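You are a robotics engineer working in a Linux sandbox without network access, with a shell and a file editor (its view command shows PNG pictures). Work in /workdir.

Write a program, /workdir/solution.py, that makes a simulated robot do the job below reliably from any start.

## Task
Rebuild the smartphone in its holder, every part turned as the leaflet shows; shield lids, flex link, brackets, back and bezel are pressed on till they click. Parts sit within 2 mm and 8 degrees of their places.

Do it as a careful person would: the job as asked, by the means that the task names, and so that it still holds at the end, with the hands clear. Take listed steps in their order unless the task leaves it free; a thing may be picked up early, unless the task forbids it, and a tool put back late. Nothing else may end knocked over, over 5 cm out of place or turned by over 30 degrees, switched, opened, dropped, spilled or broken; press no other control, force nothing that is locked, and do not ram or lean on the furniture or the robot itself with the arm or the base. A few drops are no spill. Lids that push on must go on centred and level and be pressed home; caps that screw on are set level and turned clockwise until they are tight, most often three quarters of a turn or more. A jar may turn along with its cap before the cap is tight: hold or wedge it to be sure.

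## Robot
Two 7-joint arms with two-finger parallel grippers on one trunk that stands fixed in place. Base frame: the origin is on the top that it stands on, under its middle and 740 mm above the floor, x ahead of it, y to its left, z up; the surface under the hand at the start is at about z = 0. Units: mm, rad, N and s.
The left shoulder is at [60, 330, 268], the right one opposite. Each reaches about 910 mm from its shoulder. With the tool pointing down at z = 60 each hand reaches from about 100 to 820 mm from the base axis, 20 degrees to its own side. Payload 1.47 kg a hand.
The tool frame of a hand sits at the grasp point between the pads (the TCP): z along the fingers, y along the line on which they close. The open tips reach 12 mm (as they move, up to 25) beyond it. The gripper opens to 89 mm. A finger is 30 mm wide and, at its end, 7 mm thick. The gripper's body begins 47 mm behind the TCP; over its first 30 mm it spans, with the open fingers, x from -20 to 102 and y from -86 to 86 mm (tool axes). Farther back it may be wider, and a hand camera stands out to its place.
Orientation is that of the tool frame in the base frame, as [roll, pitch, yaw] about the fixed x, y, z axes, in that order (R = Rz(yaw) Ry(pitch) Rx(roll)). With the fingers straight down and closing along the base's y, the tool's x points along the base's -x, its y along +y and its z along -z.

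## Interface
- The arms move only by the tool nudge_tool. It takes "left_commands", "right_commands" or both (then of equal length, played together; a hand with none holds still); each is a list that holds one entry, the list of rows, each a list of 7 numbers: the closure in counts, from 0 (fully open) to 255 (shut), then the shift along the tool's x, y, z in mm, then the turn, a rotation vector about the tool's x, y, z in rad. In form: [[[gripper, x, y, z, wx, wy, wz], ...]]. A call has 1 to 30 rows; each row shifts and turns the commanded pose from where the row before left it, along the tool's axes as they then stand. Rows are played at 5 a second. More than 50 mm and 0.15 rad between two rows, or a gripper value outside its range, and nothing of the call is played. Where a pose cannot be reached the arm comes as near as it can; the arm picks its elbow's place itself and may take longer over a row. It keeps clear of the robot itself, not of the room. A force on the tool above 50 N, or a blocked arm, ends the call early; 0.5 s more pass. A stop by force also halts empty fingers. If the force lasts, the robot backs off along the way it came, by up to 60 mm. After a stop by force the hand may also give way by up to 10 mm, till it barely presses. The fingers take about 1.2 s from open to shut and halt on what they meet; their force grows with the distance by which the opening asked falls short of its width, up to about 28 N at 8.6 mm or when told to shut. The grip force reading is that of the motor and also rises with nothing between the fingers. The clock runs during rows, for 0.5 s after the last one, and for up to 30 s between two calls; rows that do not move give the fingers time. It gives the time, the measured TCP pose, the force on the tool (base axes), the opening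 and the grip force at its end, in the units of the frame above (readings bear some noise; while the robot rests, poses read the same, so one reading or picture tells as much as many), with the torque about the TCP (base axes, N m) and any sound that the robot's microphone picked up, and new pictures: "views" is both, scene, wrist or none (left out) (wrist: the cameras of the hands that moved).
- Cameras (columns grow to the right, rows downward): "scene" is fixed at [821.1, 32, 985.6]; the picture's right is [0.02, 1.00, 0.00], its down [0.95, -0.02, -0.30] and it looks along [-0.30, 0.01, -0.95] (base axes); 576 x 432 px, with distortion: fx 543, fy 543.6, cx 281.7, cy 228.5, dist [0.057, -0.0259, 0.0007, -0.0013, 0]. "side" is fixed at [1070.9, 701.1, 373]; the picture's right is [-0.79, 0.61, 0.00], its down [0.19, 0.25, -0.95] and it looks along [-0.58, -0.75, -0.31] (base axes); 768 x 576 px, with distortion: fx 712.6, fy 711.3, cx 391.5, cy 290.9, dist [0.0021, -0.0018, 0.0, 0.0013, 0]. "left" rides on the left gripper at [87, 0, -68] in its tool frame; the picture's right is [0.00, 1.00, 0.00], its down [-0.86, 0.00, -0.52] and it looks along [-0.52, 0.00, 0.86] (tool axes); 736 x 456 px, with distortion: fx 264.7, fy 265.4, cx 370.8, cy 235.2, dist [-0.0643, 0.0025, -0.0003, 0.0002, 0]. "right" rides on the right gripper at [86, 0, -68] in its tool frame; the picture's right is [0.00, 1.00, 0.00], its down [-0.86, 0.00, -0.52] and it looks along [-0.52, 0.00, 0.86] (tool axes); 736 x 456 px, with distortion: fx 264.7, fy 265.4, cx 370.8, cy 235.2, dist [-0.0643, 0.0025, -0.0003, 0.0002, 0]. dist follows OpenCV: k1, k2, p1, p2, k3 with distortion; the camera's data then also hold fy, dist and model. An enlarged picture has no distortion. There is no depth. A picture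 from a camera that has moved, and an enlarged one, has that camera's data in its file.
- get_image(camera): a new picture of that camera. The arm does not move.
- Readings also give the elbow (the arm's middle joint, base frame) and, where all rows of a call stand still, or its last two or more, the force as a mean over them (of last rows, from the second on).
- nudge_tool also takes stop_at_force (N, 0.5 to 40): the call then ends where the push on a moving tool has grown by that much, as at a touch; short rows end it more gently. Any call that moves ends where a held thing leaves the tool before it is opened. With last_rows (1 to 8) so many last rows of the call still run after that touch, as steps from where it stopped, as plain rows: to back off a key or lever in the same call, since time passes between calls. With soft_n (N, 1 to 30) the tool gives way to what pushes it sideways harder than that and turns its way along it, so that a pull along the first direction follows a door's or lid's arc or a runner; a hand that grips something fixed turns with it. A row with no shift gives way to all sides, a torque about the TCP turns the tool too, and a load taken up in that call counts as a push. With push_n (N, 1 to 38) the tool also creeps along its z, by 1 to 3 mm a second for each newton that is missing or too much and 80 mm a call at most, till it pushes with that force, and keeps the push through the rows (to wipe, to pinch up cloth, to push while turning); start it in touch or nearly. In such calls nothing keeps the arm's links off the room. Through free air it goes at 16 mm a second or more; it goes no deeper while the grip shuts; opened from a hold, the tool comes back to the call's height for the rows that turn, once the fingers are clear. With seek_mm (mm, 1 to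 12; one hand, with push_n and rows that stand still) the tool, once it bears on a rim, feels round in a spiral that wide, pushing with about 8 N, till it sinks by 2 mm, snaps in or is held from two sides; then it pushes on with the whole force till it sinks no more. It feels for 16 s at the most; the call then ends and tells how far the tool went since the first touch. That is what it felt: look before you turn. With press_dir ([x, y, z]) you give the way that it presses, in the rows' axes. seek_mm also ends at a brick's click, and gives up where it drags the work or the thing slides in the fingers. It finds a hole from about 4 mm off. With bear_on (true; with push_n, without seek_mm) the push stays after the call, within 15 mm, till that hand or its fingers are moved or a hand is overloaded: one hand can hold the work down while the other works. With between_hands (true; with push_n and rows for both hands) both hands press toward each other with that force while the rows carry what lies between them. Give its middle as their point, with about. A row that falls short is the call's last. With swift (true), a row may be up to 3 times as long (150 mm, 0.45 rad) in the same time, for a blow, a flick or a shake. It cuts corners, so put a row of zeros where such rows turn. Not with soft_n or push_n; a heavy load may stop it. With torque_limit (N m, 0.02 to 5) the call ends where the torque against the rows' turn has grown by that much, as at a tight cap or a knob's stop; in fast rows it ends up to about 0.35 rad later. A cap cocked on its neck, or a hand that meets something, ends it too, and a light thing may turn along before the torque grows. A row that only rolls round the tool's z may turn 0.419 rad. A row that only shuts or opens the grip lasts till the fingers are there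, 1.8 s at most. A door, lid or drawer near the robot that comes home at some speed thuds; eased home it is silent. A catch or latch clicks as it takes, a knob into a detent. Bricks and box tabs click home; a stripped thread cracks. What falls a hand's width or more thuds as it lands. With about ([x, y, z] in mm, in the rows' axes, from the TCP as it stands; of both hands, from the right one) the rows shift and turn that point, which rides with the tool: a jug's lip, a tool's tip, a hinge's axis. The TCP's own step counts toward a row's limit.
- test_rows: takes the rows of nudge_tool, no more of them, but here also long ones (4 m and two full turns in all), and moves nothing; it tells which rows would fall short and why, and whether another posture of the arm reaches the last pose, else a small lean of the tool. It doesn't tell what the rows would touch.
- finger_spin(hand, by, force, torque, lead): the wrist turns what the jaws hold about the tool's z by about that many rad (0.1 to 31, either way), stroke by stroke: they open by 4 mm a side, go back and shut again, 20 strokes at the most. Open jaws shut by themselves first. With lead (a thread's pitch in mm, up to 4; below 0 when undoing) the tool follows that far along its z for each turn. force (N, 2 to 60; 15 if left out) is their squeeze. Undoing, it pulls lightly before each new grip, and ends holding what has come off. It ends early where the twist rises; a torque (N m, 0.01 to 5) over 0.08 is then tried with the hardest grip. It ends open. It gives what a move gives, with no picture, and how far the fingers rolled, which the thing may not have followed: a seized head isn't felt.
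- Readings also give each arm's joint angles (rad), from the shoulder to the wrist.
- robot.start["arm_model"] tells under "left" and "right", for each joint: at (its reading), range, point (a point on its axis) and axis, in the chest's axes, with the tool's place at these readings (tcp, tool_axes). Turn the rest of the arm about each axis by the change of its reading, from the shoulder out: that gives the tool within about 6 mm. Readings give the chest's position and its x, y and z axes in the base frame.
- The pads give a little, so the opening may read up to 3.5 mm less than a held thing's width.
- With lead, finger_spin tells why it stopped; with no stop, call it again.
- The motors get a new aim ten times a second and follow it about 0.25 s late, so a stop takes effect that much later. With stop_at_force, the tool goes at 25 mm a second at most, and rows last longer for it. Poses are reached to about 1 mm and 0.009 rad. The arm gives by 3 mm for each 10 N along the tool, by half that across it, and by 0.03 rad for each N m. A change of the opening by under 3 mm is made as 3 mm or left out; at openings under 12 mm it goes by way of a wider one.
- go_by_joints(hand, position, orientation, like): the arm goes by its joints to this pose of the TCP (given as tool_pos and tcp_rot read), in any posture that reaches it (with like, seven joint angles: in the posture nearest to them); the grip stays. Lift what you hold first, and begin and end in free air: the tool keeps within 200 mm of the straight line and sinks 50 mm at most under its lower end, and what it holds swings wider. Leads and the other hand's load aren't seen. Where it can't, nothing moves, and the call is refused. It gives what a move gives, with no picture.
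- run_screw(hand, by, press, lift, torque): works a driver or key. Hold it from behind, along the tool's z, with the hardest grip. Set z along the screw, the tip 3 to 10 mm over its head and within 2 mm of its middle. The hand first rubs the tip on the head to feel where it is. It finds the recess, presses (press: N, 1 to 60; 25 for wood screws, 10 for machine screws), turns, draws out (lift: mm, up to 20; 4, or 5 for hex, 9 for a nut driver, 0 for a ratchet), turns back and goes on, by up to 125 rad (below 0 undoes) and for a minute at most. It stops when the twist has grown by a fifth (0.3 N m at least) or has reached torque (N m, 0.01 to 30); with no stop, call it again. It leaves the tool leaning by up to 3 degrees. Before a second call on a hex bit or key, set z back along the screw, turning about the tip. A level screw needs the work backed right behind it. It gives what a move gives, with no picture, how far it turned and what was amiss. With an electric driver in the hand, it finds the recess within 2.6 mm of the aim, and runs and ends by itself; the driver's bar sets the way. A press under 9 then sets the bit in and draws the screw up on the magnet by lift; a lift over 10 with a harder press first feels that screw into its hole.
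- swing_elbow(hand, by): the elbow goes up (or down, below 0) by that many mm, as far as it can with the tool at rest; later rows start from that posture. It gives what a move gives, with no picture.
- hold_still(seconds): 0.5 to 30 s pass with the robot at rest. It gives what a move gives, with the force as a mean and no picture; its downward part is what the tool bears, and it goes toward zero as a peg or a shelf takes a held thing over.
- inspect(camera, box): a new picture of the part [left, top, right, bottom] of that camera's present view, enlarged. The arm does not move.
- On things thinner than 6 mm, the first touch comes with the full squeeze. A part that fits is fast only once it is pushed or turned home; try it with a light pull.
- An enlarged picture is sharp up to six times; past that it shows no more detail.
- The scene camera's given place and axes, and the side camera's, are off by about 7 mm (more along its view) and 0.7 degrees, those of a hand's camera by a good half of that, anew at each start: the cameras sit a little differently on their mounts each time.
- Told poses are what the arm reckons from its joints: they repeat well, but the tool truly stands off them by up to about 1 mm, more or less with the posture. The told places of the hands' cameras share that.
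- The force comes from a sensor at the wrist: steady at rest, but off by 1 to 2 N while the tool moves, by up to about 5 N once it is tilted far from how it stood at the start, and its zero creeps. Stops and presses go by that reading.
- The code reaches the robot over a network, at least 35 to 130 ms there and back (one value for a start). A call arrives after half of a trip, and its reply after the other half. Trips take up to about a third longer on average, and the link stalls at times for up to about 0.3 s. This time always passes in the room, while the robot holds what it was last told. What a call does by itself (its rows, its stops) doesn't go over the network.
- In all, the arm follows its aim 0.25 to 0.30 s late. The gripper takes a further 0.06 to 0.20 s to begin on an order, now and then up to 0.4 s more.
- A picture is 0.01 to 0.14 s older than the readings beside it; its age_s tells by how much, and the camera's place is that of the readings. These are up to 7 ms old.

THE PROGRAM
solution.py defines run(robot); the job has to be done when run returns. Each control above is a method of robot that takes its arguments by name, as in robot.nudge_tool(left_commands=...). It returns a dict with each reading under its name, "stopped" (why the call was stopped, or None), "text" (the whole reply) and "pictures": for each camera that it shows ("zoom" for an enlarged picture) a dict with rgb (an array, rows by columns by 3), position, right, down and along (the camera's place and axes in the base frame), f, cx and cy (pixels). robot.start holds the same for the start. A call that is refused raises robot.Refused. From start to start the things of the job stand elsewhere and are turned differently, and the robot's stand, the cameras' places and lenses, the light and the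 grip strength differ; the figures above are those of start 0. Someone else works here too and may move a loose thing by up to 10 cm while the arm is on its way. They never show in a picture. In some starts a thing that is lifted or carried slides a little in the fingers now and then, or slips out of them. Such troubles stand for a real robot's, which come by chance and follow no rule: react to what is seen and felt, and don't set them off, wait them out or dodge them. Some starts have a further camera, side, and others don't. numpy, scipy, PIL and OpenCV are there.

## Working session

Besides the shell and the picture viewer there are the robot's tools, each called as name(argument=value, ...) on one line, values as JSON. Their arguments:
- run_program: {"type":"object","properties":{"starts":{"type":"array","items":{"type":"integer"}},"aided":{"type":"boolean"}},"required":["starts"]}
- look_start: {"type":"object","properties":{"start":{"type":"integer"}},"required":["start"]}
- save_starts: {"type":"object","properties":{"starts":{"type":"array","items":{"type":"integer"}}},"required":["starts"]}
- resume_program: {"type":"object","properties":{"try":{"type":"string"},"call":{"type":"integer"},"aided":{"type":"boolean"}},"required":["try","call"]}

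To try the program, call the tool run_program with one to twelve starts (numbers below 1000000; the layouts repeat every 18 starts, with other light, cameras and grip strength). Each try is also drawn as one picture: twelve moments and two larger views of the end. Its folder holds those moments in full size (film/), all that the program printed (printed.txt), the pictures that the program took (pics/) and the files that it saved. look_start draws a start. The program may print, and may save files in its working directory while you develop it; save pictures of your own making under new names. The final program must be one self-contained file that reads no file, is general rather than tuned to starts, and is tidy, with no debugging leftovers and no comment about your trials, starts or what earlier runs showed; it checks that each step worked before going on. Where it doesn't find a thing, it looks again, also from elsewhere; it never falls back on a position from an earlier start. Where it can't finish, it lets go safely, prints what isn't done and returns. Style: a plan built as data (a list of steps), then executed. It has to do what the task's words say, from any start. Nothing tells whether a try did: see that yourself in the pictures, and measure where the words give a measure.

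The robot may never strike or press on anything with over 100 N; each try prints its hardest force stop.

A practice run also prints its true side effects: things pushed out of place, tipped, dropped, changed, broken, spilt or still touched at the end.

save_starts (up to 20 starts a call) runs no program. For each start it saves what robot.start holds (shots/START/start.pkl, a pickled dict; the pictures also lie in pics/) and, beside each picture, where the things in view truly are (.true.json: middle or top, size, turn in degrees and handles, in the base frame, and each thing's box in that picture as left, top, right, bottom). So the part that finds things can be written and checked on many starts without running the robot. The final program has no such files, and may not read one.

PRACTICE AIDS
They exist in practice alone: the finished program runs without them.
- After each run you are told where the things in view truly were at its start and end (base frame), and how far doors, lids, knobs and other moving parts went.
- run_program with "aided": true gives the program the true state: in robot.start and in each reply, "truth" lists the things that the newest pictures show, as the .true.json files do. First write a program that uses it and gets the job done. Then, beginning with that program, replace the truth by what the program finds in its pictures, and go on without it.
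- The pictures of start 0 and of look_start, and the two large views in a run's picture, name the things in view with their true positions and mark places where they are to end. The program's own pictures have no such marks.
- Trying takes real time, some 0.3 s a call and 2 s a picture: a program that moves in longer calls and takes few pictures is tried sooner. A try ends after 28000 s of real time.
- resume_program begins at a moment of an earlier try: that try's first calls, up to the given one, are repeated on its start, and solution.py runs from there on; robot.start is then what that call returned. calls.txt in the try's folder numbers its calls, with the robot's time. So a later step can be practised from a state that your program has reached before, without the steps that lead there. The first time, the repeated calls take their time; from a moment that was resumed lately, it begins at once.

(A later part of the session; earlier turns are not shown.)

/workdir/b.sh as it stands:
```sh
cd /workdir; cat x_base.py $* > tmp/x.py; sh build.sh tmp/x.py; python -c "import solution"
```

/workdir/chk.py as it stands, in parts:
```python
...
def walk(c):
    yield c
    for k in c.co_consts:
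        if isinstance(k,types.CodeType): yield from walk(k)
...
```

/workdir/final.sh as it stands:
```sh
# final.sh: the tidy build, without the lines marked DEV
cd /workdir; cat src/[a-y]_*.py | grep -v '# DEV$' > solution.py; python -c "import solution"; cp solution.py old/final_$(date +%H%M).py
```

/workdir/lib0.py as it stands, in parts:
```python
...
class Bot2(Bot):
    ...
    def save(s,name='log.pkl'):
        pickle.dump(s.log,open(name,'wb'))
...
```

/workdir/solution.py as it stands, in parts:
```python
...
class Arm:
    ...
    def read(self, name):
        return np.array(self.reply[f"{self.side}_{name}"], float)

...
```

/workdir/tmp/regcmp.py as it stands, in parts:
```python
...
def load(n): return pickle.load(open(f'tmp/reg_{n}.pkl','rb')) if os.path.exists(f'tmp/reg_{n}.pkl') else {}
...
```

View /workdir/tmp/a.png

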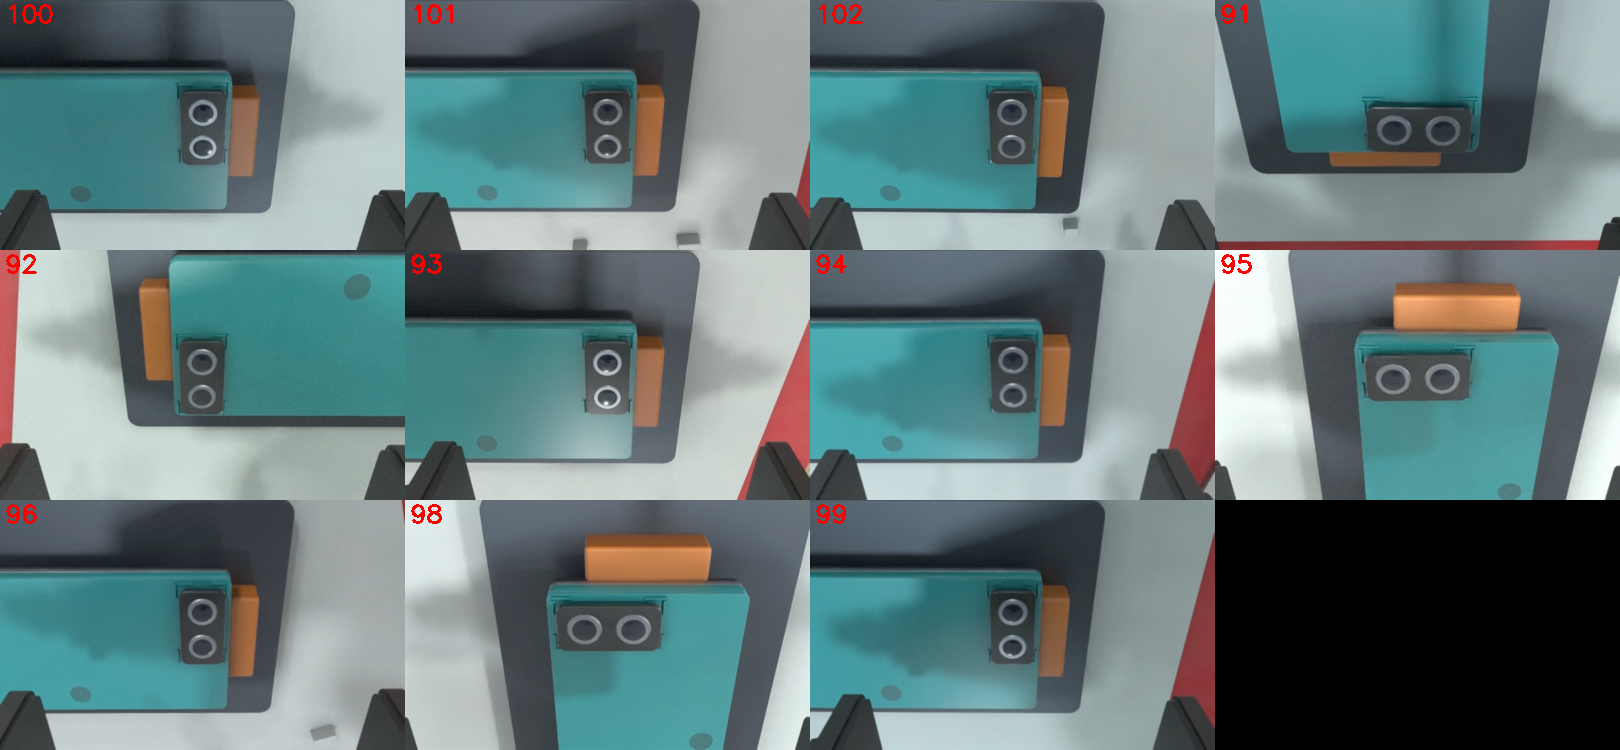

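```bash
cd /workdir && sh final.sh && rm -rf old/src_0115 && cp -r src old/src_0115 && cp solution.py old/tidy_0115.py && wc -l solution.py && grep -nE "DEV|\blog\(|\bkeep\(|\bodd\(|\bfmt\(|\bsnap\(|open\(|pickle|truth|trial|\bsys\b|start [0-9]|run [0-9]" solution.py; python -m pyflakes solution.py 2>&1 | head; awk 'length>125' solution.py | wc -l; grep -n "#" solution.py | grep -v -- "-----" | cut -c1-170; python - <<'E'
import ast,builtins
t=ast.parse(open('/workdir/solution.py').read())
bound=set(dir(builtins))
for n in ast.walk(t):
    if isinstance(n,(ast.FunctionDef,ast.ClassDef)): bound.add(n.name)
    if isinstance(n,ast.arg): bound.add(n.arg)
    if isinstance(n,ast.Name) and isinstance(n.ctx,ast.Store): bound.add(n.id)
    if isinstance(n,ast.alias): bound.add((n.asname or n.name).split('.')[0])
    if isinstance(n,ast.ExceptHandler) and n.name: bound.add(n.name)
print('unbound',{n.id for n in ast.walk(t) if isinstance(n,ast.Name)}-bound)
E
sed -n '/^def closing_ways/,/^@dataclass/p' solution.py; ps aux | grep -v grep | grep -c "t_cmp"
```

```text
2471 solution.py
439:    return np.log((rgb[:, ::2] + 8) / (rgb[:, 1:2] + 8)) - NEUTRAL
1541:        """Whether what was seen is in truth the leaflet or a part in its seat."""
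2211:            trial = self.stance(0, pitch, 0 * Z)
2212:            lane = LANE * self.tumble(trial).any()
2213:            if pitch <= min(TIPPING) or (lane and lowest(trial) > 1):
python3.13: No module named pyflakes
8
205:    facing: int = 1     # -1 on the underside
463:# Places are in the frame's axes: x to the right, y to the top end, z up from the frame's face.
476:    turns: int = 2                  # ways round that look alike
478:    tippy: bool = False             # a finger that meets it may flip it out of its seat
479:    tall: bool = False              # it can be taken again from the rim of its seat
480:    depth: float = 3.5              # how far the finger tips reach down its sides
481:    rim: float = POCKET_DEPTH       # height of the walls that guide it
482:    sides: tuple = (0, 1, 2, 3)     # quarter turns of the hand in which it may be taken
483:    spots: tuple = ((0, 0),)        # where it is pressed
484:    bodies: list = None             # what the fingers may take
485:    base: "Part" = None             # the loose part that bears its guides
486:    top: float = None               # height at which it is pressed
487:    foot: tuple = None              # what goes between the walls
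488:    posts: list = None              # x, y and size of the posts of the stand that it comes on
642:# Links are stood in for by balls (x, y, z, radius): the left upper arm from its shoulder, the hand from the TCP.
713:HOPELESS = 15.0     # a move that costs this much would run into something
1250:    spare: float = 0.6      # how much higher the fingers may stay
1251:    seat: Pose = None       # None: the part is only set aside
1252:    lift: float = 0.0       # how far above its seat the fingers come to rest on something
1253:    floor: float = 0.0      # how far above its seat they have to stay, lest they upset a neighbour
1254:    tips: bool = False      # the hand tips over as it sets it aside
1947:GIVE, SIDE_GIVE, SAG = 0.3, 0.15, 0.025      # mm for each N: the arm along and across the tool, and the holder
unbound set()
def closing_ways(part, pose, bearing):
    """Ways to close the fingers on a part: the direction, the hand's roll, the width to end at, and a cost if unusual.

    The hand may roll along with a large part that leans. A small part may also be taken across its corners, at turns
    counted from bearing.
    """
    size, level = np.ptp(part.solid, axis=0), np.flatnonzero(np.abs(pose.R[2]) < 0.6)
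    for k, sign in itertools.product(level, SIGNS):
        axis = sign * pose.R[:, k]
        for share in (0, 0.5, 0.75, 1) if part.large and size[k] * abs(axis[2]) > 6 else (0,):
            yield axis, -share * np.arcsin(axis[2]), size[k], 0.7 * (1 - k not in part.sides) + bool(share)
    for yaw in () if part.large else bearing + np.arange(24) * np.pi / 12:
        yield turn(yaw * Z) @ Y, 0, size[level].min(), 1.5


def tipping_holds(part, body, x, overturned):
    """Offsets and pitches of the hand that let it tip a part over, which spans x along the fingers' width.

    A small part is taken at the fingers' far corner, so that the tipped hand can set it down. A long one is taken
    with the hand pitched the other way, so that it can be stood up and beyond: by its end, unless it is too heavy.
    """
    if overturned and np.ptp(x) > 120:
        return [(12, BACK_PITCH / 2)]
    if overturned and np.ptp(x) > 29:
        return [(x.max() - max(body.corner, 5.5 - body.z1 + body.z0) - PAD_CORNER, BACK_PITCH)]
    return [] if overturned and part.large else [(10, 0), (11.5, 0)]


def rough_grasps(part, depth, pose, bearing):
    """The grasps that bring a part, however it lies, to a bare place and a step nearer to lying flat."""
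    points, up = pose(part.solid), pose.R[:, 2]
    height = np.ptp(part.solid, axis=0)[np.abs(pose.R[2]).argmax()] if part.large else np.ptp(points[:, 2])
    for body, (axis, roll, least, unusual) in itertools.product(part.bodies, closing_ways(part, pose, bearing)):
        box = body.placed(pose)
        tool = upright(*box.pose.p[:2], 0, np.arctan2(-axis[0], axis[1])) @ Pose(R=turn(roll * X))
        (x, y, z), slope = (tool.inv(points) * (1, 1, -1)).T, abs(axis @ tool.R[:, 2])
        reach = max(14.5, np.ptp(tool.inv(box.corners())[:, 0]) / 2 - 6)
        holds = [(share * reach, 0, False, unusual + 3 * (pose.tilt > 0.87) + share ** 2 + share ** 8)
                 for share in np.linspace(-1, 1, 21)]
        if unusual < 1 and abs(up @ axis) < 0.6 and not -2.6 < np.arctan2(up @ tool.R[:, 0], up[2]) < 0.87:
            endwise = up[2] < -0.5 and least < max(body.w, body.h)
            holds += [(offset, pitch, True, unusual + (0.1 if pitch else 0.5 + endwise))
                      for offset, pitch in tipping_holds(part, body, x, up[2] < -0.5) if tool.inv(pose.p)[0] < 10]
        for offset, pitch, tips, cost in holds:
            ends = np.sort(y[np.abs(x - offset) < 18])[[0, -1]]
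            extent, skin = np.ptp(ends), 0.7 + height * slope
            faces = [z[(np.abs(x - offset) < 14.5) & (np.abs(y - end) < skin)] for end in ends]
            if all(map(len, faces)) and extent + PICK_GAP < FULL_WIDTH - 2:
                top, width = min(map(max, faces)), min(least, extent)
                deep = max(depth, (0.9 if pitch else 0.6) * (top - min(map(min, faces))))
                grip = tool @ Pose((offset, ends.mean(), deep - top - tip_length(width)))
                corner = Pose((PAD_CORNER, 0, tip_length(width)))
                dip = abs(np.sin(roll)) * ((extent + PICK_GAP) / 2 + TIP_THICKNESS)
                room = deep + (grip @ corner).p[2] - dip - points[:, 2].min()
                cost += 3 * slope + 2 * max(0, 2.5 - room) + max(0, max(map(min, faces)) - top - 15) / 4
                grip = grip @ corner @ Pose(R=turn(-pitch * Y)) @ corner.inv
                yield Grasp(pose.inv @ grip, body, width, cost, extent - width + PICK_GAP,
                            spare=deep - min(part.depth, 3.5) + 0.6, tips=tips)


@dataclass
0
```

```bash
cd /workdir && sed -i 's/trial = self.stance/tipped = self.stance/; s/self.tumble(trial)/self.tumble(tipped)/; s/lowest(trial)/lowest(tipped)/' src/i_job.py && sed -i 's/what was seen is in truth the/what was seen is only the/' src/g_bench.py && sh b.sh x_none.py && timeout 500 python tmp/t_mock.py > tmp/mock.out 2>&1; echo rc $?; grep -c Traceback tmp/mock.out; sh final.sh && rm -rf old/src_0115 && cp -r src old/src_0115 && cp solution.py old/tidy_0115.py && grep -cE "truth|trial|DEV" solution.py; grep -n "tipped" solution.py; md5sum solution.py
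```

```text
rc 0
0
0
821:        A tipped tool needs more room, as the elbow may then wander.
1152:    """The turns in which a part may lie, tipped about one of its edges by an angle within the band."""
1300:    A small part is taken at the fingers' far corner, so that the tipped hand can set it down. A long one is taken
2211:            tipped = self.stance(0, pitch, 0 * Z)
2212:            lane = LANE * self.tumble(tipped).any()
2213:            if pitch <= min(TIPPING) or (lane and lowest(tipped) > 1):
2223:        """Set the held part down on its stand or on a bare place of the mat, with the hand tipped over if need be.
4585164460af48190874ae3db3e046f3  solution.py
```

run_program(starts=[103,104,105,106,107,108,109,110,111,112,113,114])

```text
start 103: the program ran to its end; ended at 1728 s after 1246 calls; force stops 0; side effects: none; picture: runs/056_start103/film.png
truly, at the start (base frame, mm): clamped phone frame middle [485.0, 0.0, 18.0], turned 90.0 degrees; main camera middle [669.0, -69.0, 7.0], turned 79.0 degrees; wide camera middle [407.0, -88.0, 7.0], turned -14.0 degrees; front camera middle [546.0, -225.0, 7.0], turned 119.0 degrees; earpiece middle [344.0, -259.0, 7.0], turned -45.0 degrees; ringer module middle [653.0, 4.0, 7.0], turned 118.0 degrees; headphone jack middle [613.0, 102.0, 7.0], turned 128.0 degrees; vibration unit middle [576.0, 298.0, 7.0], turned 25.0 degrees; antenna module middle [329.0, -316.0, 3.0], turned 173.0 degrees; fingerprint sensor middle [603.0, -224.0, 7.0], turned -64.0 degrees; green main board middle [530.0, -170.0, 15.0], turned 90.0 degrees; blue charging board middle [546.0, 140.0, 16.0], turned 90.0 degrees; smartphone battery middle [565.0, -270.0, 16.0], turned 90.0 degrees; large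 shield lid middle [610.0, -130.0, 15.0], turned 90.0 degrees; small shield lid middle [610.0, -190.0, 15.0], turned 90.0 degrees; main flex link middle [480.0, 210.0, 14.0], turned 90.0 degrees
truly, at the end (base frame, mm): clamped phone frame middle [485.0, 0.0, 18.0], turned 90.0 degrees; main camera middle [426.0, -20.0, 31.0], turned 180.0 degrees; wide camera middle [426.0, -5.0, 31.0], turned 90.0 degrees; front camera middle [426.0, 8.0, 31.0], turned 90.0 degrees; earpiece middle [426.0, 20.0, 31.0], turned 89.0 degrees; ringer module middle [542.0, -20.0, 31.0], turned -90.0 degrees; headphone jack middle [542.0, 19.0, 31.0], turned 90.0 degrees; vibration unit middle [520.0, 23.0, 31.0], turned -90.0 degrees; antenna module middle [500.0, 23.0, 31.0], turned -90.0 degrees; fingerprint sensor middle [479.0, 23.0, 31.0], turned 180.0 degrees; green main board middle [451.0, 0.0, 30.0], turned 90.0 degrees; blue charging board middle [543.0, 0.0, 31.0], turned 90.0 degrees; smartphone battery middle [500.0, -6.0, 31.0], turned 90.0 degrees; large shield lid middle [446.0, -13.0, 33.0], turned 90.0 degrees; small shield lid middle [446.0, 14.0, 33.0], turned 90.0 degrees; main flex link middle [500.0, 0.0, 33.0], turned 90.0 degrees
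The phone is rebuilt.

start 104: the program ran to its end; ended at 1548 s after 1233 calls; force stops 0; side effects: none; picture: runs/056_start104/film.png
truly, at the start (base frame, mm): clamped phone frame middle [485.0, 50.0, 18.0], turned 90.0 degrees; main camera middle [615.0, 153.0, 7.0], turned -120.0 degrees; wide camera middle [366.0, -117.0, 7.0], turned -113.0 degrees; front camera middle [439.0, -290.0, 7.0], turned 159.0 degrees; earpiece middle [355.0, 235.0, 7.0], turned 171.0 degrees; ringer module middle [683.0, 85.0, 3.0], turned -54.0 degrees; headphone jack middle [336.0, 350.0, 5.0], turned -53.0 degrees; vibration unit middle [562.0, 394.0, 7.0], turned -152.0 degrees; antenna module middle [353.0, -178.0, 7.0], turned -13.0 degrees; fingerprint sensor middle [419.0, -242.0, 7.0], turned -170.0 degrees; green main board middle [530.0, -120.0, 15.0], turned 90.0 degrees; blue charging board middle [546.0, 190.0, 16.0], turned 90.0 degrees; smartphone battery middle [565.0, -220.0, 16.0], turned 90.0 degrees; large shield lid middle [610.0, -80.0, 15.0], turned 90.0 degrees; small shield lid middle [610.0, -140.0, 15.0], turned 90.0 degrees; main flex link middle [480.0, 260.0, 14.0], turned 90.0 degrees
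truly, at the end (base frame, mm): clamped phone frame middle [485.0, 50.0, 18.0], turned 90.0 degrees; main camera middle [426.0, 30.0, 31.0], turned -91.0 degrees; wide camera middle [426.0, 45.0, 31.0], turned -90.0 degrees; front camera middle [426.0, 58.0, 31.0], turned -90.0 degrees; earpiece middle [426.0, 71.0, 31.0], turned 90.0 degrees; ringer module middle [542.0, 30.0, 31.0], turned -90.0 degrees; headphone jack middle [542.0, 69.0, 31.0], turned -89.0 degrees; vibration unit middle [521.0, 73.0, 31.0], turned -90.0 degrees; antenna module middle [500.0, 73.0, 31.0], turned -90.0 degrees; fingerprint sensor middle [479.0, 73.0, 31.0], turned -90.0 degrees; green main board middle [451.0, 50.0, 30.0], turned 90.0 degrees; blue charging board middle [543.0, 50.0, 31.0], turned 90.0 degrees; smartphone battery middle [500.0, 44.0, 31.0], turned 90.0 degrees; large shield lid middle [446.0, 37.0, 33.0], turned -90.0 degrees; small shield lid middle [446.0, 64.0, 33.0], turned 90.0 degrees; main flex link middle [500.0, 50.0, 33.0], turned 90.0 degrees
The phone is rebuilt.

start 105: the program ran to its end; ended at 1405 s after 1112 calls; force stops 0; side effects: none; picture: runs/056_start105/film.png
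truly, at the start (base frame, mm): clamped phone frame middle [485.0, 100.0, 18.0], turned 90.0 degrees; main camera middle [421.0, -7.0, 7.0], turned -31.0 degrees; wide camera middle [602.0, 117.0, 7.0], turned 107.0 degrees; front camera middle [437.0, -121.0, 7.0], turned -32.0 degrees; earpiece middle [366.0, 85.0, 7.0], turned -83.0 degrees; ringer module middle [508.0, 292.0, 7.0], turned -98.0 degrees; headphone jack middle [660.0, 85.0, 7.0], turned -122.0 degrees; vibration unit middle [496.0, 356.0, 7.0], turned 75.0 degrees; antenna module middle [354.0, -80.0, 7.0], turned 27.0 degrees; fingerprint sensor middle [584.0, -120.0, 7.0], turned -121.0 degrees; green main board middle [530.0, -70.0, 15.0], turned 90.0 degrees; blue charging board middle [546.0, 240.0, 16.0], turned 90.0 degrees; smartphone battery middle [565.0, -170.0, 16.0], turned 90.0 degrees; large shield lid middle [610.0, -30.0, 15.0], turned 90.0 degrees; small shield lid middle [610.0, -90.0, 15.0], turned 90.0 degrees; main flex link middle [480.0, 310.0, 14.0], turned 90.0 degrees
truly, at the end (base frame, mm): clamped phone frame middle [485.0, 100.0, 18.0], turned 90.0 degrees; main camera middle [426.0, 80.0, 31.0], turned 0.0 degrees; wide camera middle [426.0, 95.0, 31.0], turned 1.0 degrees; front camera middle [427.0, 108.0, 31.0], turned -90.0 degrees; earpiece middle [426.0, 120.0, 31.0], turned 90.0 degrees; ringer module middle [543.0, 80.0, 31.0], turned -90.0 degrees; headphone jack middle [543.0, 119.0, 31.0], turned 90.0 degrees; vibration unit middle [520.0, 123.0, 31.0], turned 90.0 degrees; antenna module middle [500.0, 123.0, 31.0], turned 90.0 degrees; fingerprint sensor middle [479.0, 123.0, 31.0], turned -91.0 degrees; green main board middle [451.0, 100.0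, 30.0], turned 90.0 degrees; blue charging board middle [543.0, 100.0, 31.0], turned 90.0 degrees; smartphone battery middle [500.0, 94.0, 31.0], turned 90.0 degrees; large shield lid middle [446.0, 87.0, 33.0], turned 90.0 degrees; small shield lid middle [446.0, 114.0, 33.0], turned 89.0 degrees; main flex link middle [500.0, 100.0, 33.0], turned 90.0 degrees
The phone is rebuilt.

start 106: the program ran to its end; ended at 1455 s after 1167 calls; force stops 0; side effects: none; picture: runs/056_start106/film.png
truly, at the start (base frame, mm): clamped phone frame middle [485.0, 150.0, 18.0], turned 90.0 degrees; main camera middle [359.0, 50.0, 7.0], turned 89.0 degrees; wide camera middle [644.0, 86.0, 7.0], turned 101.0 degrees; front camera middle [488.0, -149.0, 7.0], turned 76.0 degrees; earpiece middle [630.0, -32.0, 7.0], turned -165.0 degrees; ringer module middle [603.0, 236.0, 7.0], turned 125.0 degrees; headphone jack middle [664.0, 314.0, 7.0], turned 16.0 degrees; vibration unit middle [439.0, 369.0, 9.0], turned 108.0 degrees; antenna module middle [373.0, 15.0, 7.0], turned 142.0 degrees; fingerprint sensor middle [383.0, -128.0, 7.0], turned 106.0 degrees; green main board middle [530.0, -20.0, 15.0], turned 90.0 degrees; blue charging board middle [546.0, 290.0, 16.0], turned 90.0 degrees; smartphone battery middle [565.0, -120.0, 16.0], turned 90.0 degrees; large shield lid middle [610.0, 20.0, 15.0], turned 90.0 degrees; small shield lid middle [610.0, -40.0, 15.0], turned 90.0 degrees; main flex link middle [480.0, 360.0, 14.0], turned 90.0 degrees
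truly, at the end (base frame, mm): clamped phone frame middle [484.0, 150.0, 18.0], turned 90.0 degrees; main camera middle [425.0, 130.0, 31.0], turned 0.0 degrees; wide camera middle [425.0, 146.0, 31.0], turned -90.0 degrees; front camera middle [425.0, 158.0, 31.0], turned 90.0 degrees; earpiece middle [425.0, 171.0, 31.0], turned -90.0 degrees; ringer module middle [541.0, 130.0, 31.0], turned -90.0 degrees; headphone jack middle [541.0, 169.0, 31.0], turned -90.0 degrees; vibration unit middle [519.0, 173.0, 31.0], turned -90.0 degrees; antenna module middle [499.0, 173.0, 31.0], turned 90.0 degrees; fingerprint sensor middle [478.0, 173.0, 31.0], turned 90.0 degrees; green main board middle [451.0, 150.0, 30.0], turned 90.0 degrees; blue charging board middle [542.0, 150.0, 31.0], turned 90.0 degrees; smartphone battery middle [499.0, 144.0, 31.0], turned 90.0 degrees; large shield lid middle [445.0, 137.0, 33.0], turned -91.0 degrees; small shield lid middle [446.0, 164.0, 33.0], turned 90.0 degrees; main flex link middle [499.0, 150.0, 33.0], turned 90.0 degrees
The phone is rebuilt.

start 107: the program ran to its end; ended at 1386 s after 1095 calls; force stops 0; side effects: none; picture: runs/056_start107/film.png
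truly, at the start (base frame, mm): clamped phone frame middle [522.0, 80.0, 18.0], turned -96.0 degrees; main camera middle [350.0, 195.0, 7.0], turned 180.0 degrees; wide camera middle [350.0, 100.0, 7.0], turned -178.0 degrees; front camera middle [504.0, -183.0, 7.0], turned -104.0 degrees; earpiece middle [648.0, 146.0, 7.0], turned -19.0 degrees; ringer module middle [657.0, 494.0, 7.0], turned 139.0 degrees; headphone jack middle [512.0, 248.0, 7.0], turned 12.0 degrees; vibration unit middle [375.0, 308.0, 7.0], turned -70.0 degrees; antenna module middle [472.0, 179.0, 7.0], turned 104.0 degrees; fingerprint sensor middle [405.0, -197.0, 7.0], turned -36.0 degrees; green main board middle [530.0, -70.0, 15.0], turned 90.0 degrees; blue charging board middle [546.0, 240.0, 16.0], turned 90.0 degrees; smartphone battery middle [565.0, -170.0, 16.0], turned 90.0 degrees; large shield lid middle [610.0, -30.0, 15.0], turned 90.0 degrees; small shield lid middle [610.0, -90.0, 15.0], turned 90.0 degrees; main flex link middle [480.0, 310.0, 14.0], turned 90.0 degrees
truly, at the end (base frame, mm): clamped phone frame middle [522.0, 80.0, 18.0], turned -96.0 degrees; main camera middle [583.0, 94.0, 31.0], turned -96.0 degrees; wide camera middle [582.0, 78.0, 31.0], turned -96.0 degrees; front camera middle [580.0, 66.0, 31.0], turned -96.0 degrees; earpiece middle [579.0, 53.0, 31.0], turned 85.0 degrees; ringer module middle [467.0, 106.0, 31.0], turned 84.0 degrees; headphone jack middle [463.0, 67.0, 31.0], turned 84.0 degrees; vibration unit middle [485.0, 60.0, 31.0], turned -96.0 degrees; antenna module middle [505.0, 58.0, 31.0], turned 83.0 degrees; fingerprint sensor middle [526.0, 56.0, 31.0], turned -6.0 degrees; green main board middle [556.0, 76.0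, 30.0], turned -96.0 degrees; blue charging board middle [465.0, 86.0, 31.0], turned -96.0 degrees; smartphone battery middle [508.0, 87.0, 31.0], turned -96.0 degrees; large shield lid middle [562.0, 88.0, 33.0], turned 84.0 degrees; small shield lid middle [559.0, 62.0, 33.0], turned 85.0 degrees; main flex link middle [508.0, 81.0, 33.0], turned 84.0 degrees
The phone is rebuilt.

start 108: the program ran to its end; ended at 1587 s after 1228 calls; force stops 0; side effects: none; picture: runs/056_start108/film.png
truly, at the start (base frame, mm): clamped phone frame middle [576.0, 9.0, 18.0], turned 94.0 degrees; main camera middle [452.0, 124.0, 7.0], turned -127.0 degrees; wide camera middle [397.0, 40.0, 7.0], turned 41.0 degrees; front camera middle [495.0, -181.0, 7.0], turned -97.0 degrees; earpiece middle [403.0, 88.0, 7.0], turned 114.0 degrees; ringer module middle [663.0, 93.0, 7.0], turned -157.0 degrees; headphone jack middle [626.0, 398.0, 7.0], turned -155.0 degrees; vibration unit middle [598.0, 278.0, 7.0], turned 146.0 degrees; antenna module middle [422.0, -35.0, 7.0], turned -162.0 degrees; fingerprint sensor middle [584.0, -274.0, 7.0], turned -153.0 degrees; green main board middle [530.0, -120.0, 15.0], turned 90.0 degrees; blue charging board middle [546.0, 190.0, 16.0], turned 90.0 degrees; smartphone battery middle [565.0, -220.0, 16.0], turned 90.0 degrees; large shield lid middle [610.0, -80.0, 15.0], turned 90.0 degrees; small shield lid middle [610.0, -140.0, 15.0], turned 90.0 degrees; main flex link middle [480.0, 260.0, 14.0], turned 90.0 degrees
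truly, at the end (base frame, mm): clamped phone frame middle [576.0, 9.0, 18.0], turned 93.0 degrees; main camera middle [518.0, -15.0, 31.0], turned -86.0 degrees; wide camera middle [518.0, 1.0, 31.0], turned -175.0 degrees; front camera middle [517.0, 14.0, 31.0], turned 94.0 degrees; earpiece middle [516.0, 26.0, 31.0], turned 93.0 degrees; ringer module middle [634.0, -8.0, 31.0], turned 93.0 degrees; headphone jack middle [632.0, 32.0, 31.0], turned -87.0 degrees; vibration unit middle [610.0, 34.0, 31.0], turned 94.0 degrees; antenna module middle [589.0, 33.0, 31.0], turned -87.0 degrees; fingerprint sensor middle [569.0, 32.0, 31.0], turned -86.0 degrees; green main board middle [542.0, 7.0, 30.0], turned 93.0 degrees; blue charging board middle [633.0, 13.0, 31.0], turned 94.0 degrees; smartphone battery middle [591.0, 4.0, 31.0], turned 94.0 degrees; large shield lid middle [538.0, -6.0, 33.0], turned 94.0 degrees; small shield lid middle [536.0, 21.0, 33.0], turned 93.0 degrees; main flex link middle [591.0, 10.0, 33.0], turned 94.0 degrees
The phone is rebuilt.

start 109: the program ran to its end; ended at 1421 s after 1160 calls; force stops 0; side effects: none; picture: runs/056_start109/film.png
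truly, at the start (base frame, mm): clamped phone frame middle [485.0, 0.0, 18.0], turned 90.0 degrees; main camera middle [628.0, -169.0, 7.0], turned -64.0 degrees; wide camera middle [644.0, 85.0, 7.0], turned 28.0 degrees; front camera middle [615.0, -264.0, 7.0], turned -157.0 degrees; earpiece middle [443.0, -205.0, 9.0], turned -171.0 degrees; ringer module middle [633.0, 8.0, 7.0], turned 166.0 degrees; headphone jack middle [659.0, -50.0, 7.0], turned 116.0 degrees; vibration unit middle [582.0, 211.0, 7.0], turned -32.0 degrees; antenna module middle [679.0, -222.0, 4.0], turned -34.0 degrees; fingerprint sensor middle [622.0, -346.0, 7.0], turned 163.0 degrees; green main board middle [530.0, -170.0, 15.0], turned 90.0 degrees; blue charging board middle [546.0, 140.0, 16.0], turned 90.0 degrees; smartphone battery middle [565.0, -270.0, 16.0], turned 90.0 degrees; large shield lid middle [610.0, -130.0, 15.0], turned 90.0 degrees; small shield lid middle [610.0, -190.0, 15.0], turned 90.0 degrees; main flex link middle [480.0, 210.0, 14.0], turned 90.0 degrees
truly, at the end (base frame, mm): clamped phone frame middle [485.0, 0.0, 18.0], turned 90.0 degrees; main camera middle [426.0, -20.0, 31.0], turned 180.0 degrees; wide camera middle [426.0, -4.0, 31.0], turned 90.0 degrees; front camera middle [427.0, 8.0, 31.0], turned 90.0 degrees; earpiece middle [426.0, 21.0, 31.0], turned -90.0 degrees; ringer module middle [542.0, -20.0, 31.0], turned -90.0 degrees; headphone jack middle [542.0, 19.0, 31.0], turned 90.0 degrees; vibration unit middle [520.0, 23.0, 31.0], turned 90.0 degrees; antenna module middle [500.0, 23.0, 31.0], turned -90.0 degrees; fingerprint sensor middle [479.0, 23.0, 31.0], turned -91.0 degrees; green main board middle [451.0, 0.0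, 30.0], turned 90.0 degrees; blue charging board middle [543.0, 0.0, 31.0], turned 89.0 degrees; smartphone battery middle [500.0, -6.0, 31.0], turned 90.0 degrees; large shield lid middle [446.0, -13.0, 33.0], turned 90.0 degrees; small shield lid middle [446.0, 14.0, 33.0], turned 90.0 degrees; main flex link middle [500.0, 0.0, 33.0], turned 90.0 degrees
The phone is rebuilt.

start 110: the program ran to its end; ended at 1493 s after 1119 calls; force stops 0; side effects: none; picture: runs/056_start110/film.png
truly, at the start (base frame, mm): clamped phone frame middle [534.0, 82.0, 18.0], turned -74.0 degrees; main camera middle [352.0, 64.0, 7.0], turned 83.0 degrees; wide camera middle [356.0, 117.0, 7.0], turned 11.0 degrees; front camera middle [502.0, -184.0, 7.0], turned -60.0 degrees; earpiece middle [370.0, 18.0, 7.0], turned 24.0 degrees; ringer module middle [438.0, 197.0, 7.0], turned -34.0 degrees; headphone jack middle [582.0, 212.0, 7.0], turned 146.0 degrees; vibration unit middle [637.0, 406.0, 7.0], turned 72.0 degrees; antenna module middle [619.0, -45.0, 7.0], turned -45.0 degrees; fingerprint sensor middle [384.0, -252.0, 7.0], turned -178.0 degrees; green main board middle [530.0, -70.0, 15.0], turned 90.0 degrees; blue charging board middle [546.0, 240.0, 16.0], turned 90.0 degrees; smartphone battery middle [565.0, -170.0, 16.0], turned 90.0 degrees; large shield lid middle [610.0, -30.0, 15.0], turned 90.0 degrees; small shield lid middle [610.0, -90.0, 15.0], turned 90.0 degrees; main flex link middle [480.0, 310.0, 14.0], turned 90.0 degrees
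truly, at the end (base frame, mm): clamped phone frame middle [534.0, 82.0, 18.0], turned -74.0 degrees; main camera middle [585.0, 117.0, 31.0], turned 106.0 degrees; wide camera middle [590.0, 103.0, 31.0], turned 106.0 degrees; front camera middle [593.0, 91.0, 31.0], turned 106.0 degrees; earpiece middle [597.0, 78.0, 31.0], turned 106.0 degrees; ringer module middle [474.0, 85.0, 31.0], turned -74.0 degrees; headphone jack middle [485.0, 47.0, 31.0], turned 106.0 degrees; vibration unit middle [507.0, 50.0, 31.0], turned -75.0 degrees; antenna module middle [527.0, 55.0, 31.0], turned -74.0 degrees; fingerprint sensor middle [546.0, 61.0, 31.0], turned -73.0 degrees; green main board middle [567.0, 91.0, 30.0], turned -74.0 degrees; blue charging board middle [479.0, 66.0, 31.0], turned -73.0 degrees; smartphone battery middle [518.0, 83.0, 31.0], turned -74.0 degrees; large shield lid middle [568.0, 105.0, 33.0], turned 107.0 degrees; small shield lid middle [575.0, 79.0, 33.0], turned 106.0 degrees; main flex link middle [520.0, 78.0, 33.0], turned 107.0 degrees
The phone is rebuilt.

start 111: the program ran to its end; ended at 1491 s after 1140 calls; force stops 0; side effects: none; picture: runs/056_start111/film.png
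truly, at the start (base frame, mm): clamped phone frame middle [475.0, 33.0, 18.0], turned -84.0 degrees; main camera middle [325.0, -99.0, 7.0], turned -163.0 degrees; wide camera middle [590.0, -181.0, 7.0], turned 41.0 degrees; front camera middle [373.0, -304.0, 7.0], turned -81.0 degrees; earpiece middle [553.0, -153.0, 7.0], turned 109.0 degrees; ringer module middle [307.0, -45.0, 7.0], turned 154.0 degrees; headphone jack middle [605.0, -90.0, 7.0], turned -129.0 degrees; vibration unit middle [569.0, 223.0, 7.0], turned 163.0 degrees; antenna module middle [630.0, -243.0, 5.0], turned 103.0 degrees; fingerprint sensor middle [380.0, -224.0, 7.0], turned -102.0 degrees; green main board middle [483.0, -157.0, 15.0], turned 90.0 degrees; blue charging board middle [497.0, 153.0, 16.0], turned 90.0 degrees; smartphone battery middle [519.0, -257.0, 16.0], turned 90.0 degrees; large shield lid middle [563.0, -117.0, 15.0], turned 90.0 degrees; small shield lid middle [563.0, -177.0, 15.0], turned 90.0 degrees; main flex link middle [432.0, 223.0, 14.0], turned 90.0 degrees
truly, at the end (base frame, mm): clamped phone frame middle [475.0, 33.0, 18.0], turned -84.0 degrees; main camera middle [532.0, 58.0, 31.0], turned -84.0 degrees; wide camera middle [533.0, 43.0, 31.0], turned -174.0 degrees; front camera middle [534.0, 31.0, 31.0], turned -84.0 degrees; earpiece middle [535.0, 18.0, 31.0], turned 95.0 degrees; ringer module middle [416.0, 47.0, 31.0], turned -84.0 degrees; headphone jack middle [420.0, 8.0, 31.0], turned -85.0 degrees; vibration unit middle [442.0, 7.0, 31.0], turned 96.0 degrees; antenna module middle [463.0, 8.0, 31.0], turned 96.0 degrees; fingerprint sensor middle [483.0, 10.0, 31.0], turned 5.0 degrees; green main board middle [508.0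, 36.0, 30.0], turned -84.0 degrees; blue charging board middle [418.0, 27.0, 31.0], turned -84.0 degrees; smartphone battery middle [460.0, 38.0, 31.0], turned -84.0 degrees; large shield lid middle [512.0, 49.0, 33.0], turned 96.0 degrees; small shield lid middle [515.0, 23.0, 33.0], turned 96.0 degrees; main flex link middle [460.0, 31.0, 33.0], turned 95.0 degrees
The phone is rebuilt.

start 112: the program ran to its end; ended at 1375 s after 1113 calls; force stops 0; side effects: none; picture: runs/056_start112/film.png
truly, at the start (base frame, mm): clamped phone frame middle [485.0, 100.0, 18.0], turned 90.0 degrees; main camera middle [487.0, -104.0, 7.0], turned -167.0 degrees; wide camera middle [374.0, 10.0, 7.0], turned 92.0 degrees; front camera middle [381.0, -205.0, 7.0], turned -3.0 degrees; earpiece middle [436.0, -99.0, 7.0], turned -120.0 degrees; ringer module middle [604.0, 50.0, 7.0], turned -77.0 degrees; headphone jack middle [572.0, 521.0, 7.0], turned -146.0 degrees; vibration unit middle [577.0, 344.0, 7.0], turned -30.0 degrees; antenna module middle [620.0, -100.0, 7.0], turned 158.0 degrees; fingerprint sensor middle [436.0, -203.0, 7.0], turned 90.0 degrees; green main board middle [530.0, -70.0, 15.0], turned 90.0 degrees; blue charging board middle [546.0, 240.0, 16.0], turned 90.0 degrees; smartphone battery middle [565.0, -170.0, 16.0], turned 90.0 degrees; large shield lid middle [610.0, -30.0, 15.0], turned 90.0 degrees; small shield lid middle [610.0, -90.0, 15.0], turned 90.0 degrees; main flex link middle [480.0, 310.0, 14.0], turned 90.0 degrees
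truly, at the end (base frame, mm): clamped phone frame middle [485.0, 100.0, 18.0], turned 90.0 degrees; main camera middle [426.0, 80.0, 31.0], turned 0.0 degrees; wide camera middle [426.0, 96.0, 31.0], turned 180.0 degrees; front camera middle [426.0, 108.0, 31.0], turned 90.0 degrees; earpiece middle [426.0, 121.0, 31.0], turned -90.0 degrees; ringer module middle [542.0, 80.0, 31.0], turned -91.0 degrees; headphone jack middle [542.0, 119.0, 31.0], turned 89.0 degrees; vibration unit middle [520.0, 123.0, 31.0], turned -91.0 degrees; antenna module middle [500.0, 123.0, 31.0], turned -90.0 degrees; fingerprint sensor middle [479.0, 123.0, 31.0], turned 180.0 degrees; green main board middle [451.0, 100.0, 30.0], turned 90.0 degrees; blue charging board middle [543.0, 100.0, 31.0], turned 90.0 degrees; smartphone battery middle [500.0, 94.0, 31.0], turned 90.0 degrees; large shield lid middle [446.0, 87.0, 33.0], turned 89.0 degrees; small shield lid middle [446.0, 114.0, 33.0], turned 89.0 degrees; main flex link middle [500.0, 100.0, 33.0], turned 90.0 degrees
The phone is rebuilt.

start 113: the program ran to its end; ended at 1612 s after 1161 calls; force stops 0; side effects: none; picture: runs/056_start113/film.png
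truly, at the start (base frame, mm): clamped phone frame middle [533.0, 82.0, 18.0], turned -96.0 degrees; main camera middle [349.0, 126.0, 7.0], turned 3.0 degrees; wide camera middle [688.0, 15.0, 3.0], turned 85.0 degrees; front camera middle [592.0, -220.0, 7.0], turned -4.0 degrees; earpiece middle [371.0, 240.0, 7.0], turned -140.0 degrees; ringer module middle [366.0, 282.0, 7.0], turned 156.0 degrees; headphone jack middle [580.0, 469.0, 7.0], turned -141.0 degrees; vibration unit middle [634.0, 395.0, 7.0], turned -80.0 degrees; antenna module middle [532.0, -108.0, 7.0], turned -66.0 degrees; fingerprint sensor middle [633.0, -152.0, 7.0], turned 115.0 degrees; green main board middle [530.0, -70.0, 15.0], turned 90.0 degrees; blue charging board middle [546.0, 240.0, 16.0], turned 90.0 degrees; smartphone battery middle [565.0, -170.0, 16.0], turned 90.0 degrees; large shield lid middle [610.0, -30.0, 15.0], turned 90.0 degrees; small shield lid middle [610.0, -90.0, 15.0], turned 90.0 degrees; main flex link middle [480.0, 310.0, 14.0], turned 90.0 degrees
truly, at the end (base frame, mm): clamped phone frame middle [533.0, 82.0, 18.0], turned -96.0 degrees; main camera middle [594.0, 95.0, 31.0], turned 84.0 degrees; wide camera middle [592.0, 80.0, 31.0], turned 84.0 degrees; front camera middle [591.0, 68.0, 31.0], turned 84.0 degrees; earpiece middle [590.0, 55.0, 31.0], turned 84.0 degrees; ringer module middle [479.0, 108.0, 31.0], turned -96.0 degrees; headphone jack middle [474.0, 69.0, 31.0], turned 84.0 degrees; vibration unit middle [496.0, 63.0, 31.0], turned -96.0 degrees; antenna module middle [517.0, 60.0, 31.0], turned -96.0 degrees; fingerprint sensor middle [537.0, 58.0, 31.0], turned 175.0 degrees; green main board middle [567.0, 78.0,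 30.0], turned -96.0 degrees; blue charging board middle [476.0, 88.0, 31.0], turned -96.0 degrees; smartphone battery middle [519.0, 89.0, 31.0], turned -96.0 degrees; large shield lid middle [573.0, 90.0, 33.0], turned 84.0 degrees; small shield lid middle [570.0, 63.0, 33.0], turned 84.0 degrees; main flex link middle [519.0, 83.0, 33.0], turned 84.0 degrees
The phone is rebuilt.

start 114: the program ran to its end; ended at 1387 s after 1120 calls; force stops 0; side effects: none; picture: runs/056_start114/film.png
truly, at the start (base frame, mm): clamped phone frame middle [490.0, -12.0, 18.0], turned 68.0 degrees; main camera middle [520.0, 98.0, 7.0], turned 126.0 degrees; wide camera middle [657.0, -156.0, 7.0], turned 38.0 degrees; front camera middle [406.0, -322.0, 7.0], turned 5.0 degrees; earpiece middle [482.0, -160.0, 7.0], turned 142.0 degrees; ringer module middle [562.0, -181.0, 7.0], turned 11.0 degrees; headphone jack middle [654.0, 366.0, 7.0], turned -23.0 degrees; vibration unit middle [348.0, 306.0, 7.0], turned -138.0 degrees; antenna module middle [625.0, -40.0, 7.0], turned 0.0 degrees; fingerprint sensor middle [544.0, -230.0, 7.0], turned -88.0 degrees; green main board middle [530.0, -170.0, 15.0], turned 90.0 degrees; blue charging board middle [546.0, 140.0, 16.0], turned 90.0 degrees; smartphone battery middle [565.0, -270.0, 16.0], turned 90.0 degrees; large shield lid middle [610.0, -130.0, 15.0], turned 90.0 degrees; small shield lid middle [610.0, -190.0, 15.0], turned 90.0 degrees; main flex link middle [480.0, 210.0, 14.0], turned 90.0 degrees
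truly, at the end (base frame, mm): clamped phone frame middle [490.0, -12.0, 18.0], turned 68.0 degrees; main camera middle [428.0, -9.0, 31.0], turned -22.0 degrees; wide camera middle [434.0, 5.0, 31.0], turned 68.0 degrees; front camera middle [439.0, 17.0, 31.0], turned 68.0 degrees; earpiece middle [443.0, 29.0, 31.0], turned 68.0 degrees; ringer module middle [536.0, -52.0, 31.0], turned -112.0 degrees; headphone jack middle [550.0, -16.0, 31.0], turned -112.0 degrees; vibration unit middle [531.0, -4.0, 31.0], turned -112.0 degrees; antenna module middle [512.0, 3.0, 31.0], turned 68.0 degrees; fingerprint sensor middle [493.0, 11.0, 31.0], turned -22.0 degrees; green main board middle [459.0, 0.0, 30.0], turned 68.0 degrees; blue charging board middle [544.0, -34.0, 31.0], turned 68.0 degrees; smartphone battery middle [502.0, -23.0, 31.0], turned 68.0 degrees; large shield lid middle [449.0, -10.0, 33.0], turned -112.0 degrees; small shield lid middle [459.0, 15.0, 33.0], turned -112.0 degrees; main flex link middle [504.0, -18.0, 33.0], turned 68.0 degrees
The phone is rebuilt.
```

```bash
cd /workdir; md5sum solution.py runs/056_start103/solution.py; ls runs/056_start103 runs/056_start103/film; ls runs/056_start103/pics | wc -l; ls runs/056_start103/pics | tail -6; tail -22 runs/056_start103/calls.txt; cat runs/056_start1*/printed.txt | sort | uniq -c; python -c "
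import json,glob
print(json.load(open(sorted(glob.glob('runs/056_start103/pics/*.json'))[-1])))"
```

```text
4585164460af48190874ae3db3e046f3  solution.py
4585164460af48190874ae3db3e046f3  runs/056_start103/solution.py
runs/056_start103:
calls.txt
film
film.png
pics
printed.txt
solution.py

runs/056_start103/film:
00_0s.png
01_46s.png
02_101s.png
03_162s.png
04_261s.png
05_400s.png
06_581s.png
07_756s.png
08_931s.png
09_1146s.png
10_1413s.png
11_1728s.png
704
994_zoom.json
994_zoom.png
996_zoom.json
996_zoom.png
998_zoom.json
998_zoom.png
1225 1697.5 s nudge_tool
1226 1697.5 s inspect
1227 1699.1 s nudge_tool
1228 1700.3 s nudge_tool
1229 1701.5 s nudge_tool
1230 1703.2 s nudge_tool
1231 1703.3 s inspect
1232 1705.4 s go_by_joints
1233 1707.4 s nudge_tool
1234 1707.4 s inspect
1235 1709.8 s go_by_joints
1236 1712.4 s nudge_tool
1237 1714.4 s nudge_tool
1238 1715.6 s nudge_tool
1239 1716.8 s nudge_tool
1240 1718.0 s nudge_tool
1241 1719.2 s nudge_tool
1242 1720.4 s nudge_tool
1243 1721.5 s nudge_tool
1244 1722.7 s nudge_tool
1245 1725.6 s go_by_joints
1246 1727.6 s nudge_tool
     12 The phone is rebuilt.
{'position': [540.5, -12.4, 125.8], 'right': [0.0054, -1.0, 0.0013], 'down': [-0.843, -0.0039, 0.5379], 'along': [-0.5378, -0.0039, -0.8431], 'f': 732.1, 'cx': 364.5, 'cy': 20.8, 'age_s': 0.046}
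```

```bash
cd /workdir; md5sum solution.py old/tidy_0115.py; wc -l solution.py; ls runs | tail -20; ls runs/056_start103 runs/056_start103/film; ls runs/056_start103/pics | sort -n | tail -12; cat runs/056_start103/printed.txt
```

```text
4585164460af48190874ae3db3e046f3  solution.py
4585164460af48190874ae3db3e046f3  old/tidy_0115.py
2471 solution.py
054_start93
054_start94
054_start95
054_start96
054_start97
054_start98
054_start99
055_start97
056_start103
056_start104
056_start105
056_start106
056_start107
056_start108
056_start109
056_start110
056_start111
056_start112
056_start113
056_start114
runs/056_start103:
calls.txt
film
film.png
pics
printed.txt
solution.py

runs/056_start103/film:
00_0s.png
01_46s.png
02_101s.png
03_162s.png
04_261s.png
05_400s.png
06_581s.png
07_756s.png
08_931s.png
09_1146s.png
10_1413s.png
11_1728s.png
1284_zoom.json
1284_zoom.png
1286_zoom.json
1286_zoom.png
1288_zoom.json
1288_zoom.png
1292_zoom.json
1292_zoom.png
1297_zoom.json
1297_zoom.png
1300_zoom.json
1300_zoom.png
The phone is rebuilt.
```

```bash
cd /workdir; cat > tile056.py <<'EOF'
import glob, os
from PIL import Image, ImageDraw
ims=[]
for s in range(103,115):
    f=sorted(glob.glob(f'runs/056_start{s}/film/11_*.png'))[0]
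    im=Image.open(f).convert('RGB'); print(s, im.size, f, Image.open(f'runs/056_start{s}/film.png').size, open(f'runs/056_start{s}/printed.txt').read().strip())
    im.thumbnail((480,360)); d=ImageDraw.Draw(im); d.text((4,4),str(s),fill=(255,255,0)); ims.append(im)
W,H=ims[0].size
out=Image.new('RGB',(W*4,H*3))
for i,im in enumerate(ims): out.paste(im,((i%4)*W,(i//4)*H))
out.save('tile056_end.png')
EOF
python3 tile056.py; tail -15 runs/056_start103/calls.txt | cut -c1-250
```

```text
103 (640, 400) runs/056_start103/film/11_1728s.png (1280, 1000) The phone is rebuilt.
104 (640, 400) runs/056_start104/film/11_1548s.png (1280, 1000) The phone is rebuilt.
105 (640, 400) runs/056_start105/film/11_1405s.png (1280, 1000) The phone is rebuilt.
106 (640, 400) runs/056_start106/film/11_1455s.png (1280, 1000) The phone is rebuilt.
107 (640, 400) runs/056_start107/film/11_1386s.png (1280, 1000) The phone is rebuilt.
108 (640, 400) runs/056_start108/film/11_1587s.png (1280, 1000) The phone is rebuilt.
109 (640, 400) runs/056_start109/film/11_1421s.png (1280, 1000) The phone is rebuilt.
110 (640, 400) runs/056_start110/film/11_1493s.png (1280, 1000) The phone is rebuilt.
111 (640, 400) runs/056_start111/film/11_1491s.png (1280, 1000) The phone is rebuilt.
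112 (640, 400) runs/056_start112/film/11_1375s.png (1280, 1000) The phone is rebuilt.
113 (640, 400) runs/056_start113/film/11_1612s.png (1280, 1000) The phone is rebuilt.
114 (640, 400) runs/056_start114/film/11_1387s.png (1280, 1000) The phone is rebuilt.
1232 1705.4 s go_by_joints
1233 1707.4 s nudge_tool
1234 1707.4 s inspect
1235 1709.8 s go_by_joints
1236 1712.4 s nudge_tool
1237 1714.4 s nudge_tool
1238 1715.6 s nudge_tool
1239 1716.8 s nudge_tool
1240 1718.0 s nudge_tool
1241 1719.2 s nudge_tool
1242 1720.4 s nudge_tool
1243 1721.5 s nudge_tool
1244 1722.7 s nudge_tool
1245 1725.6 s go_by_joints
1246 1727.6 s nudge_tool
```

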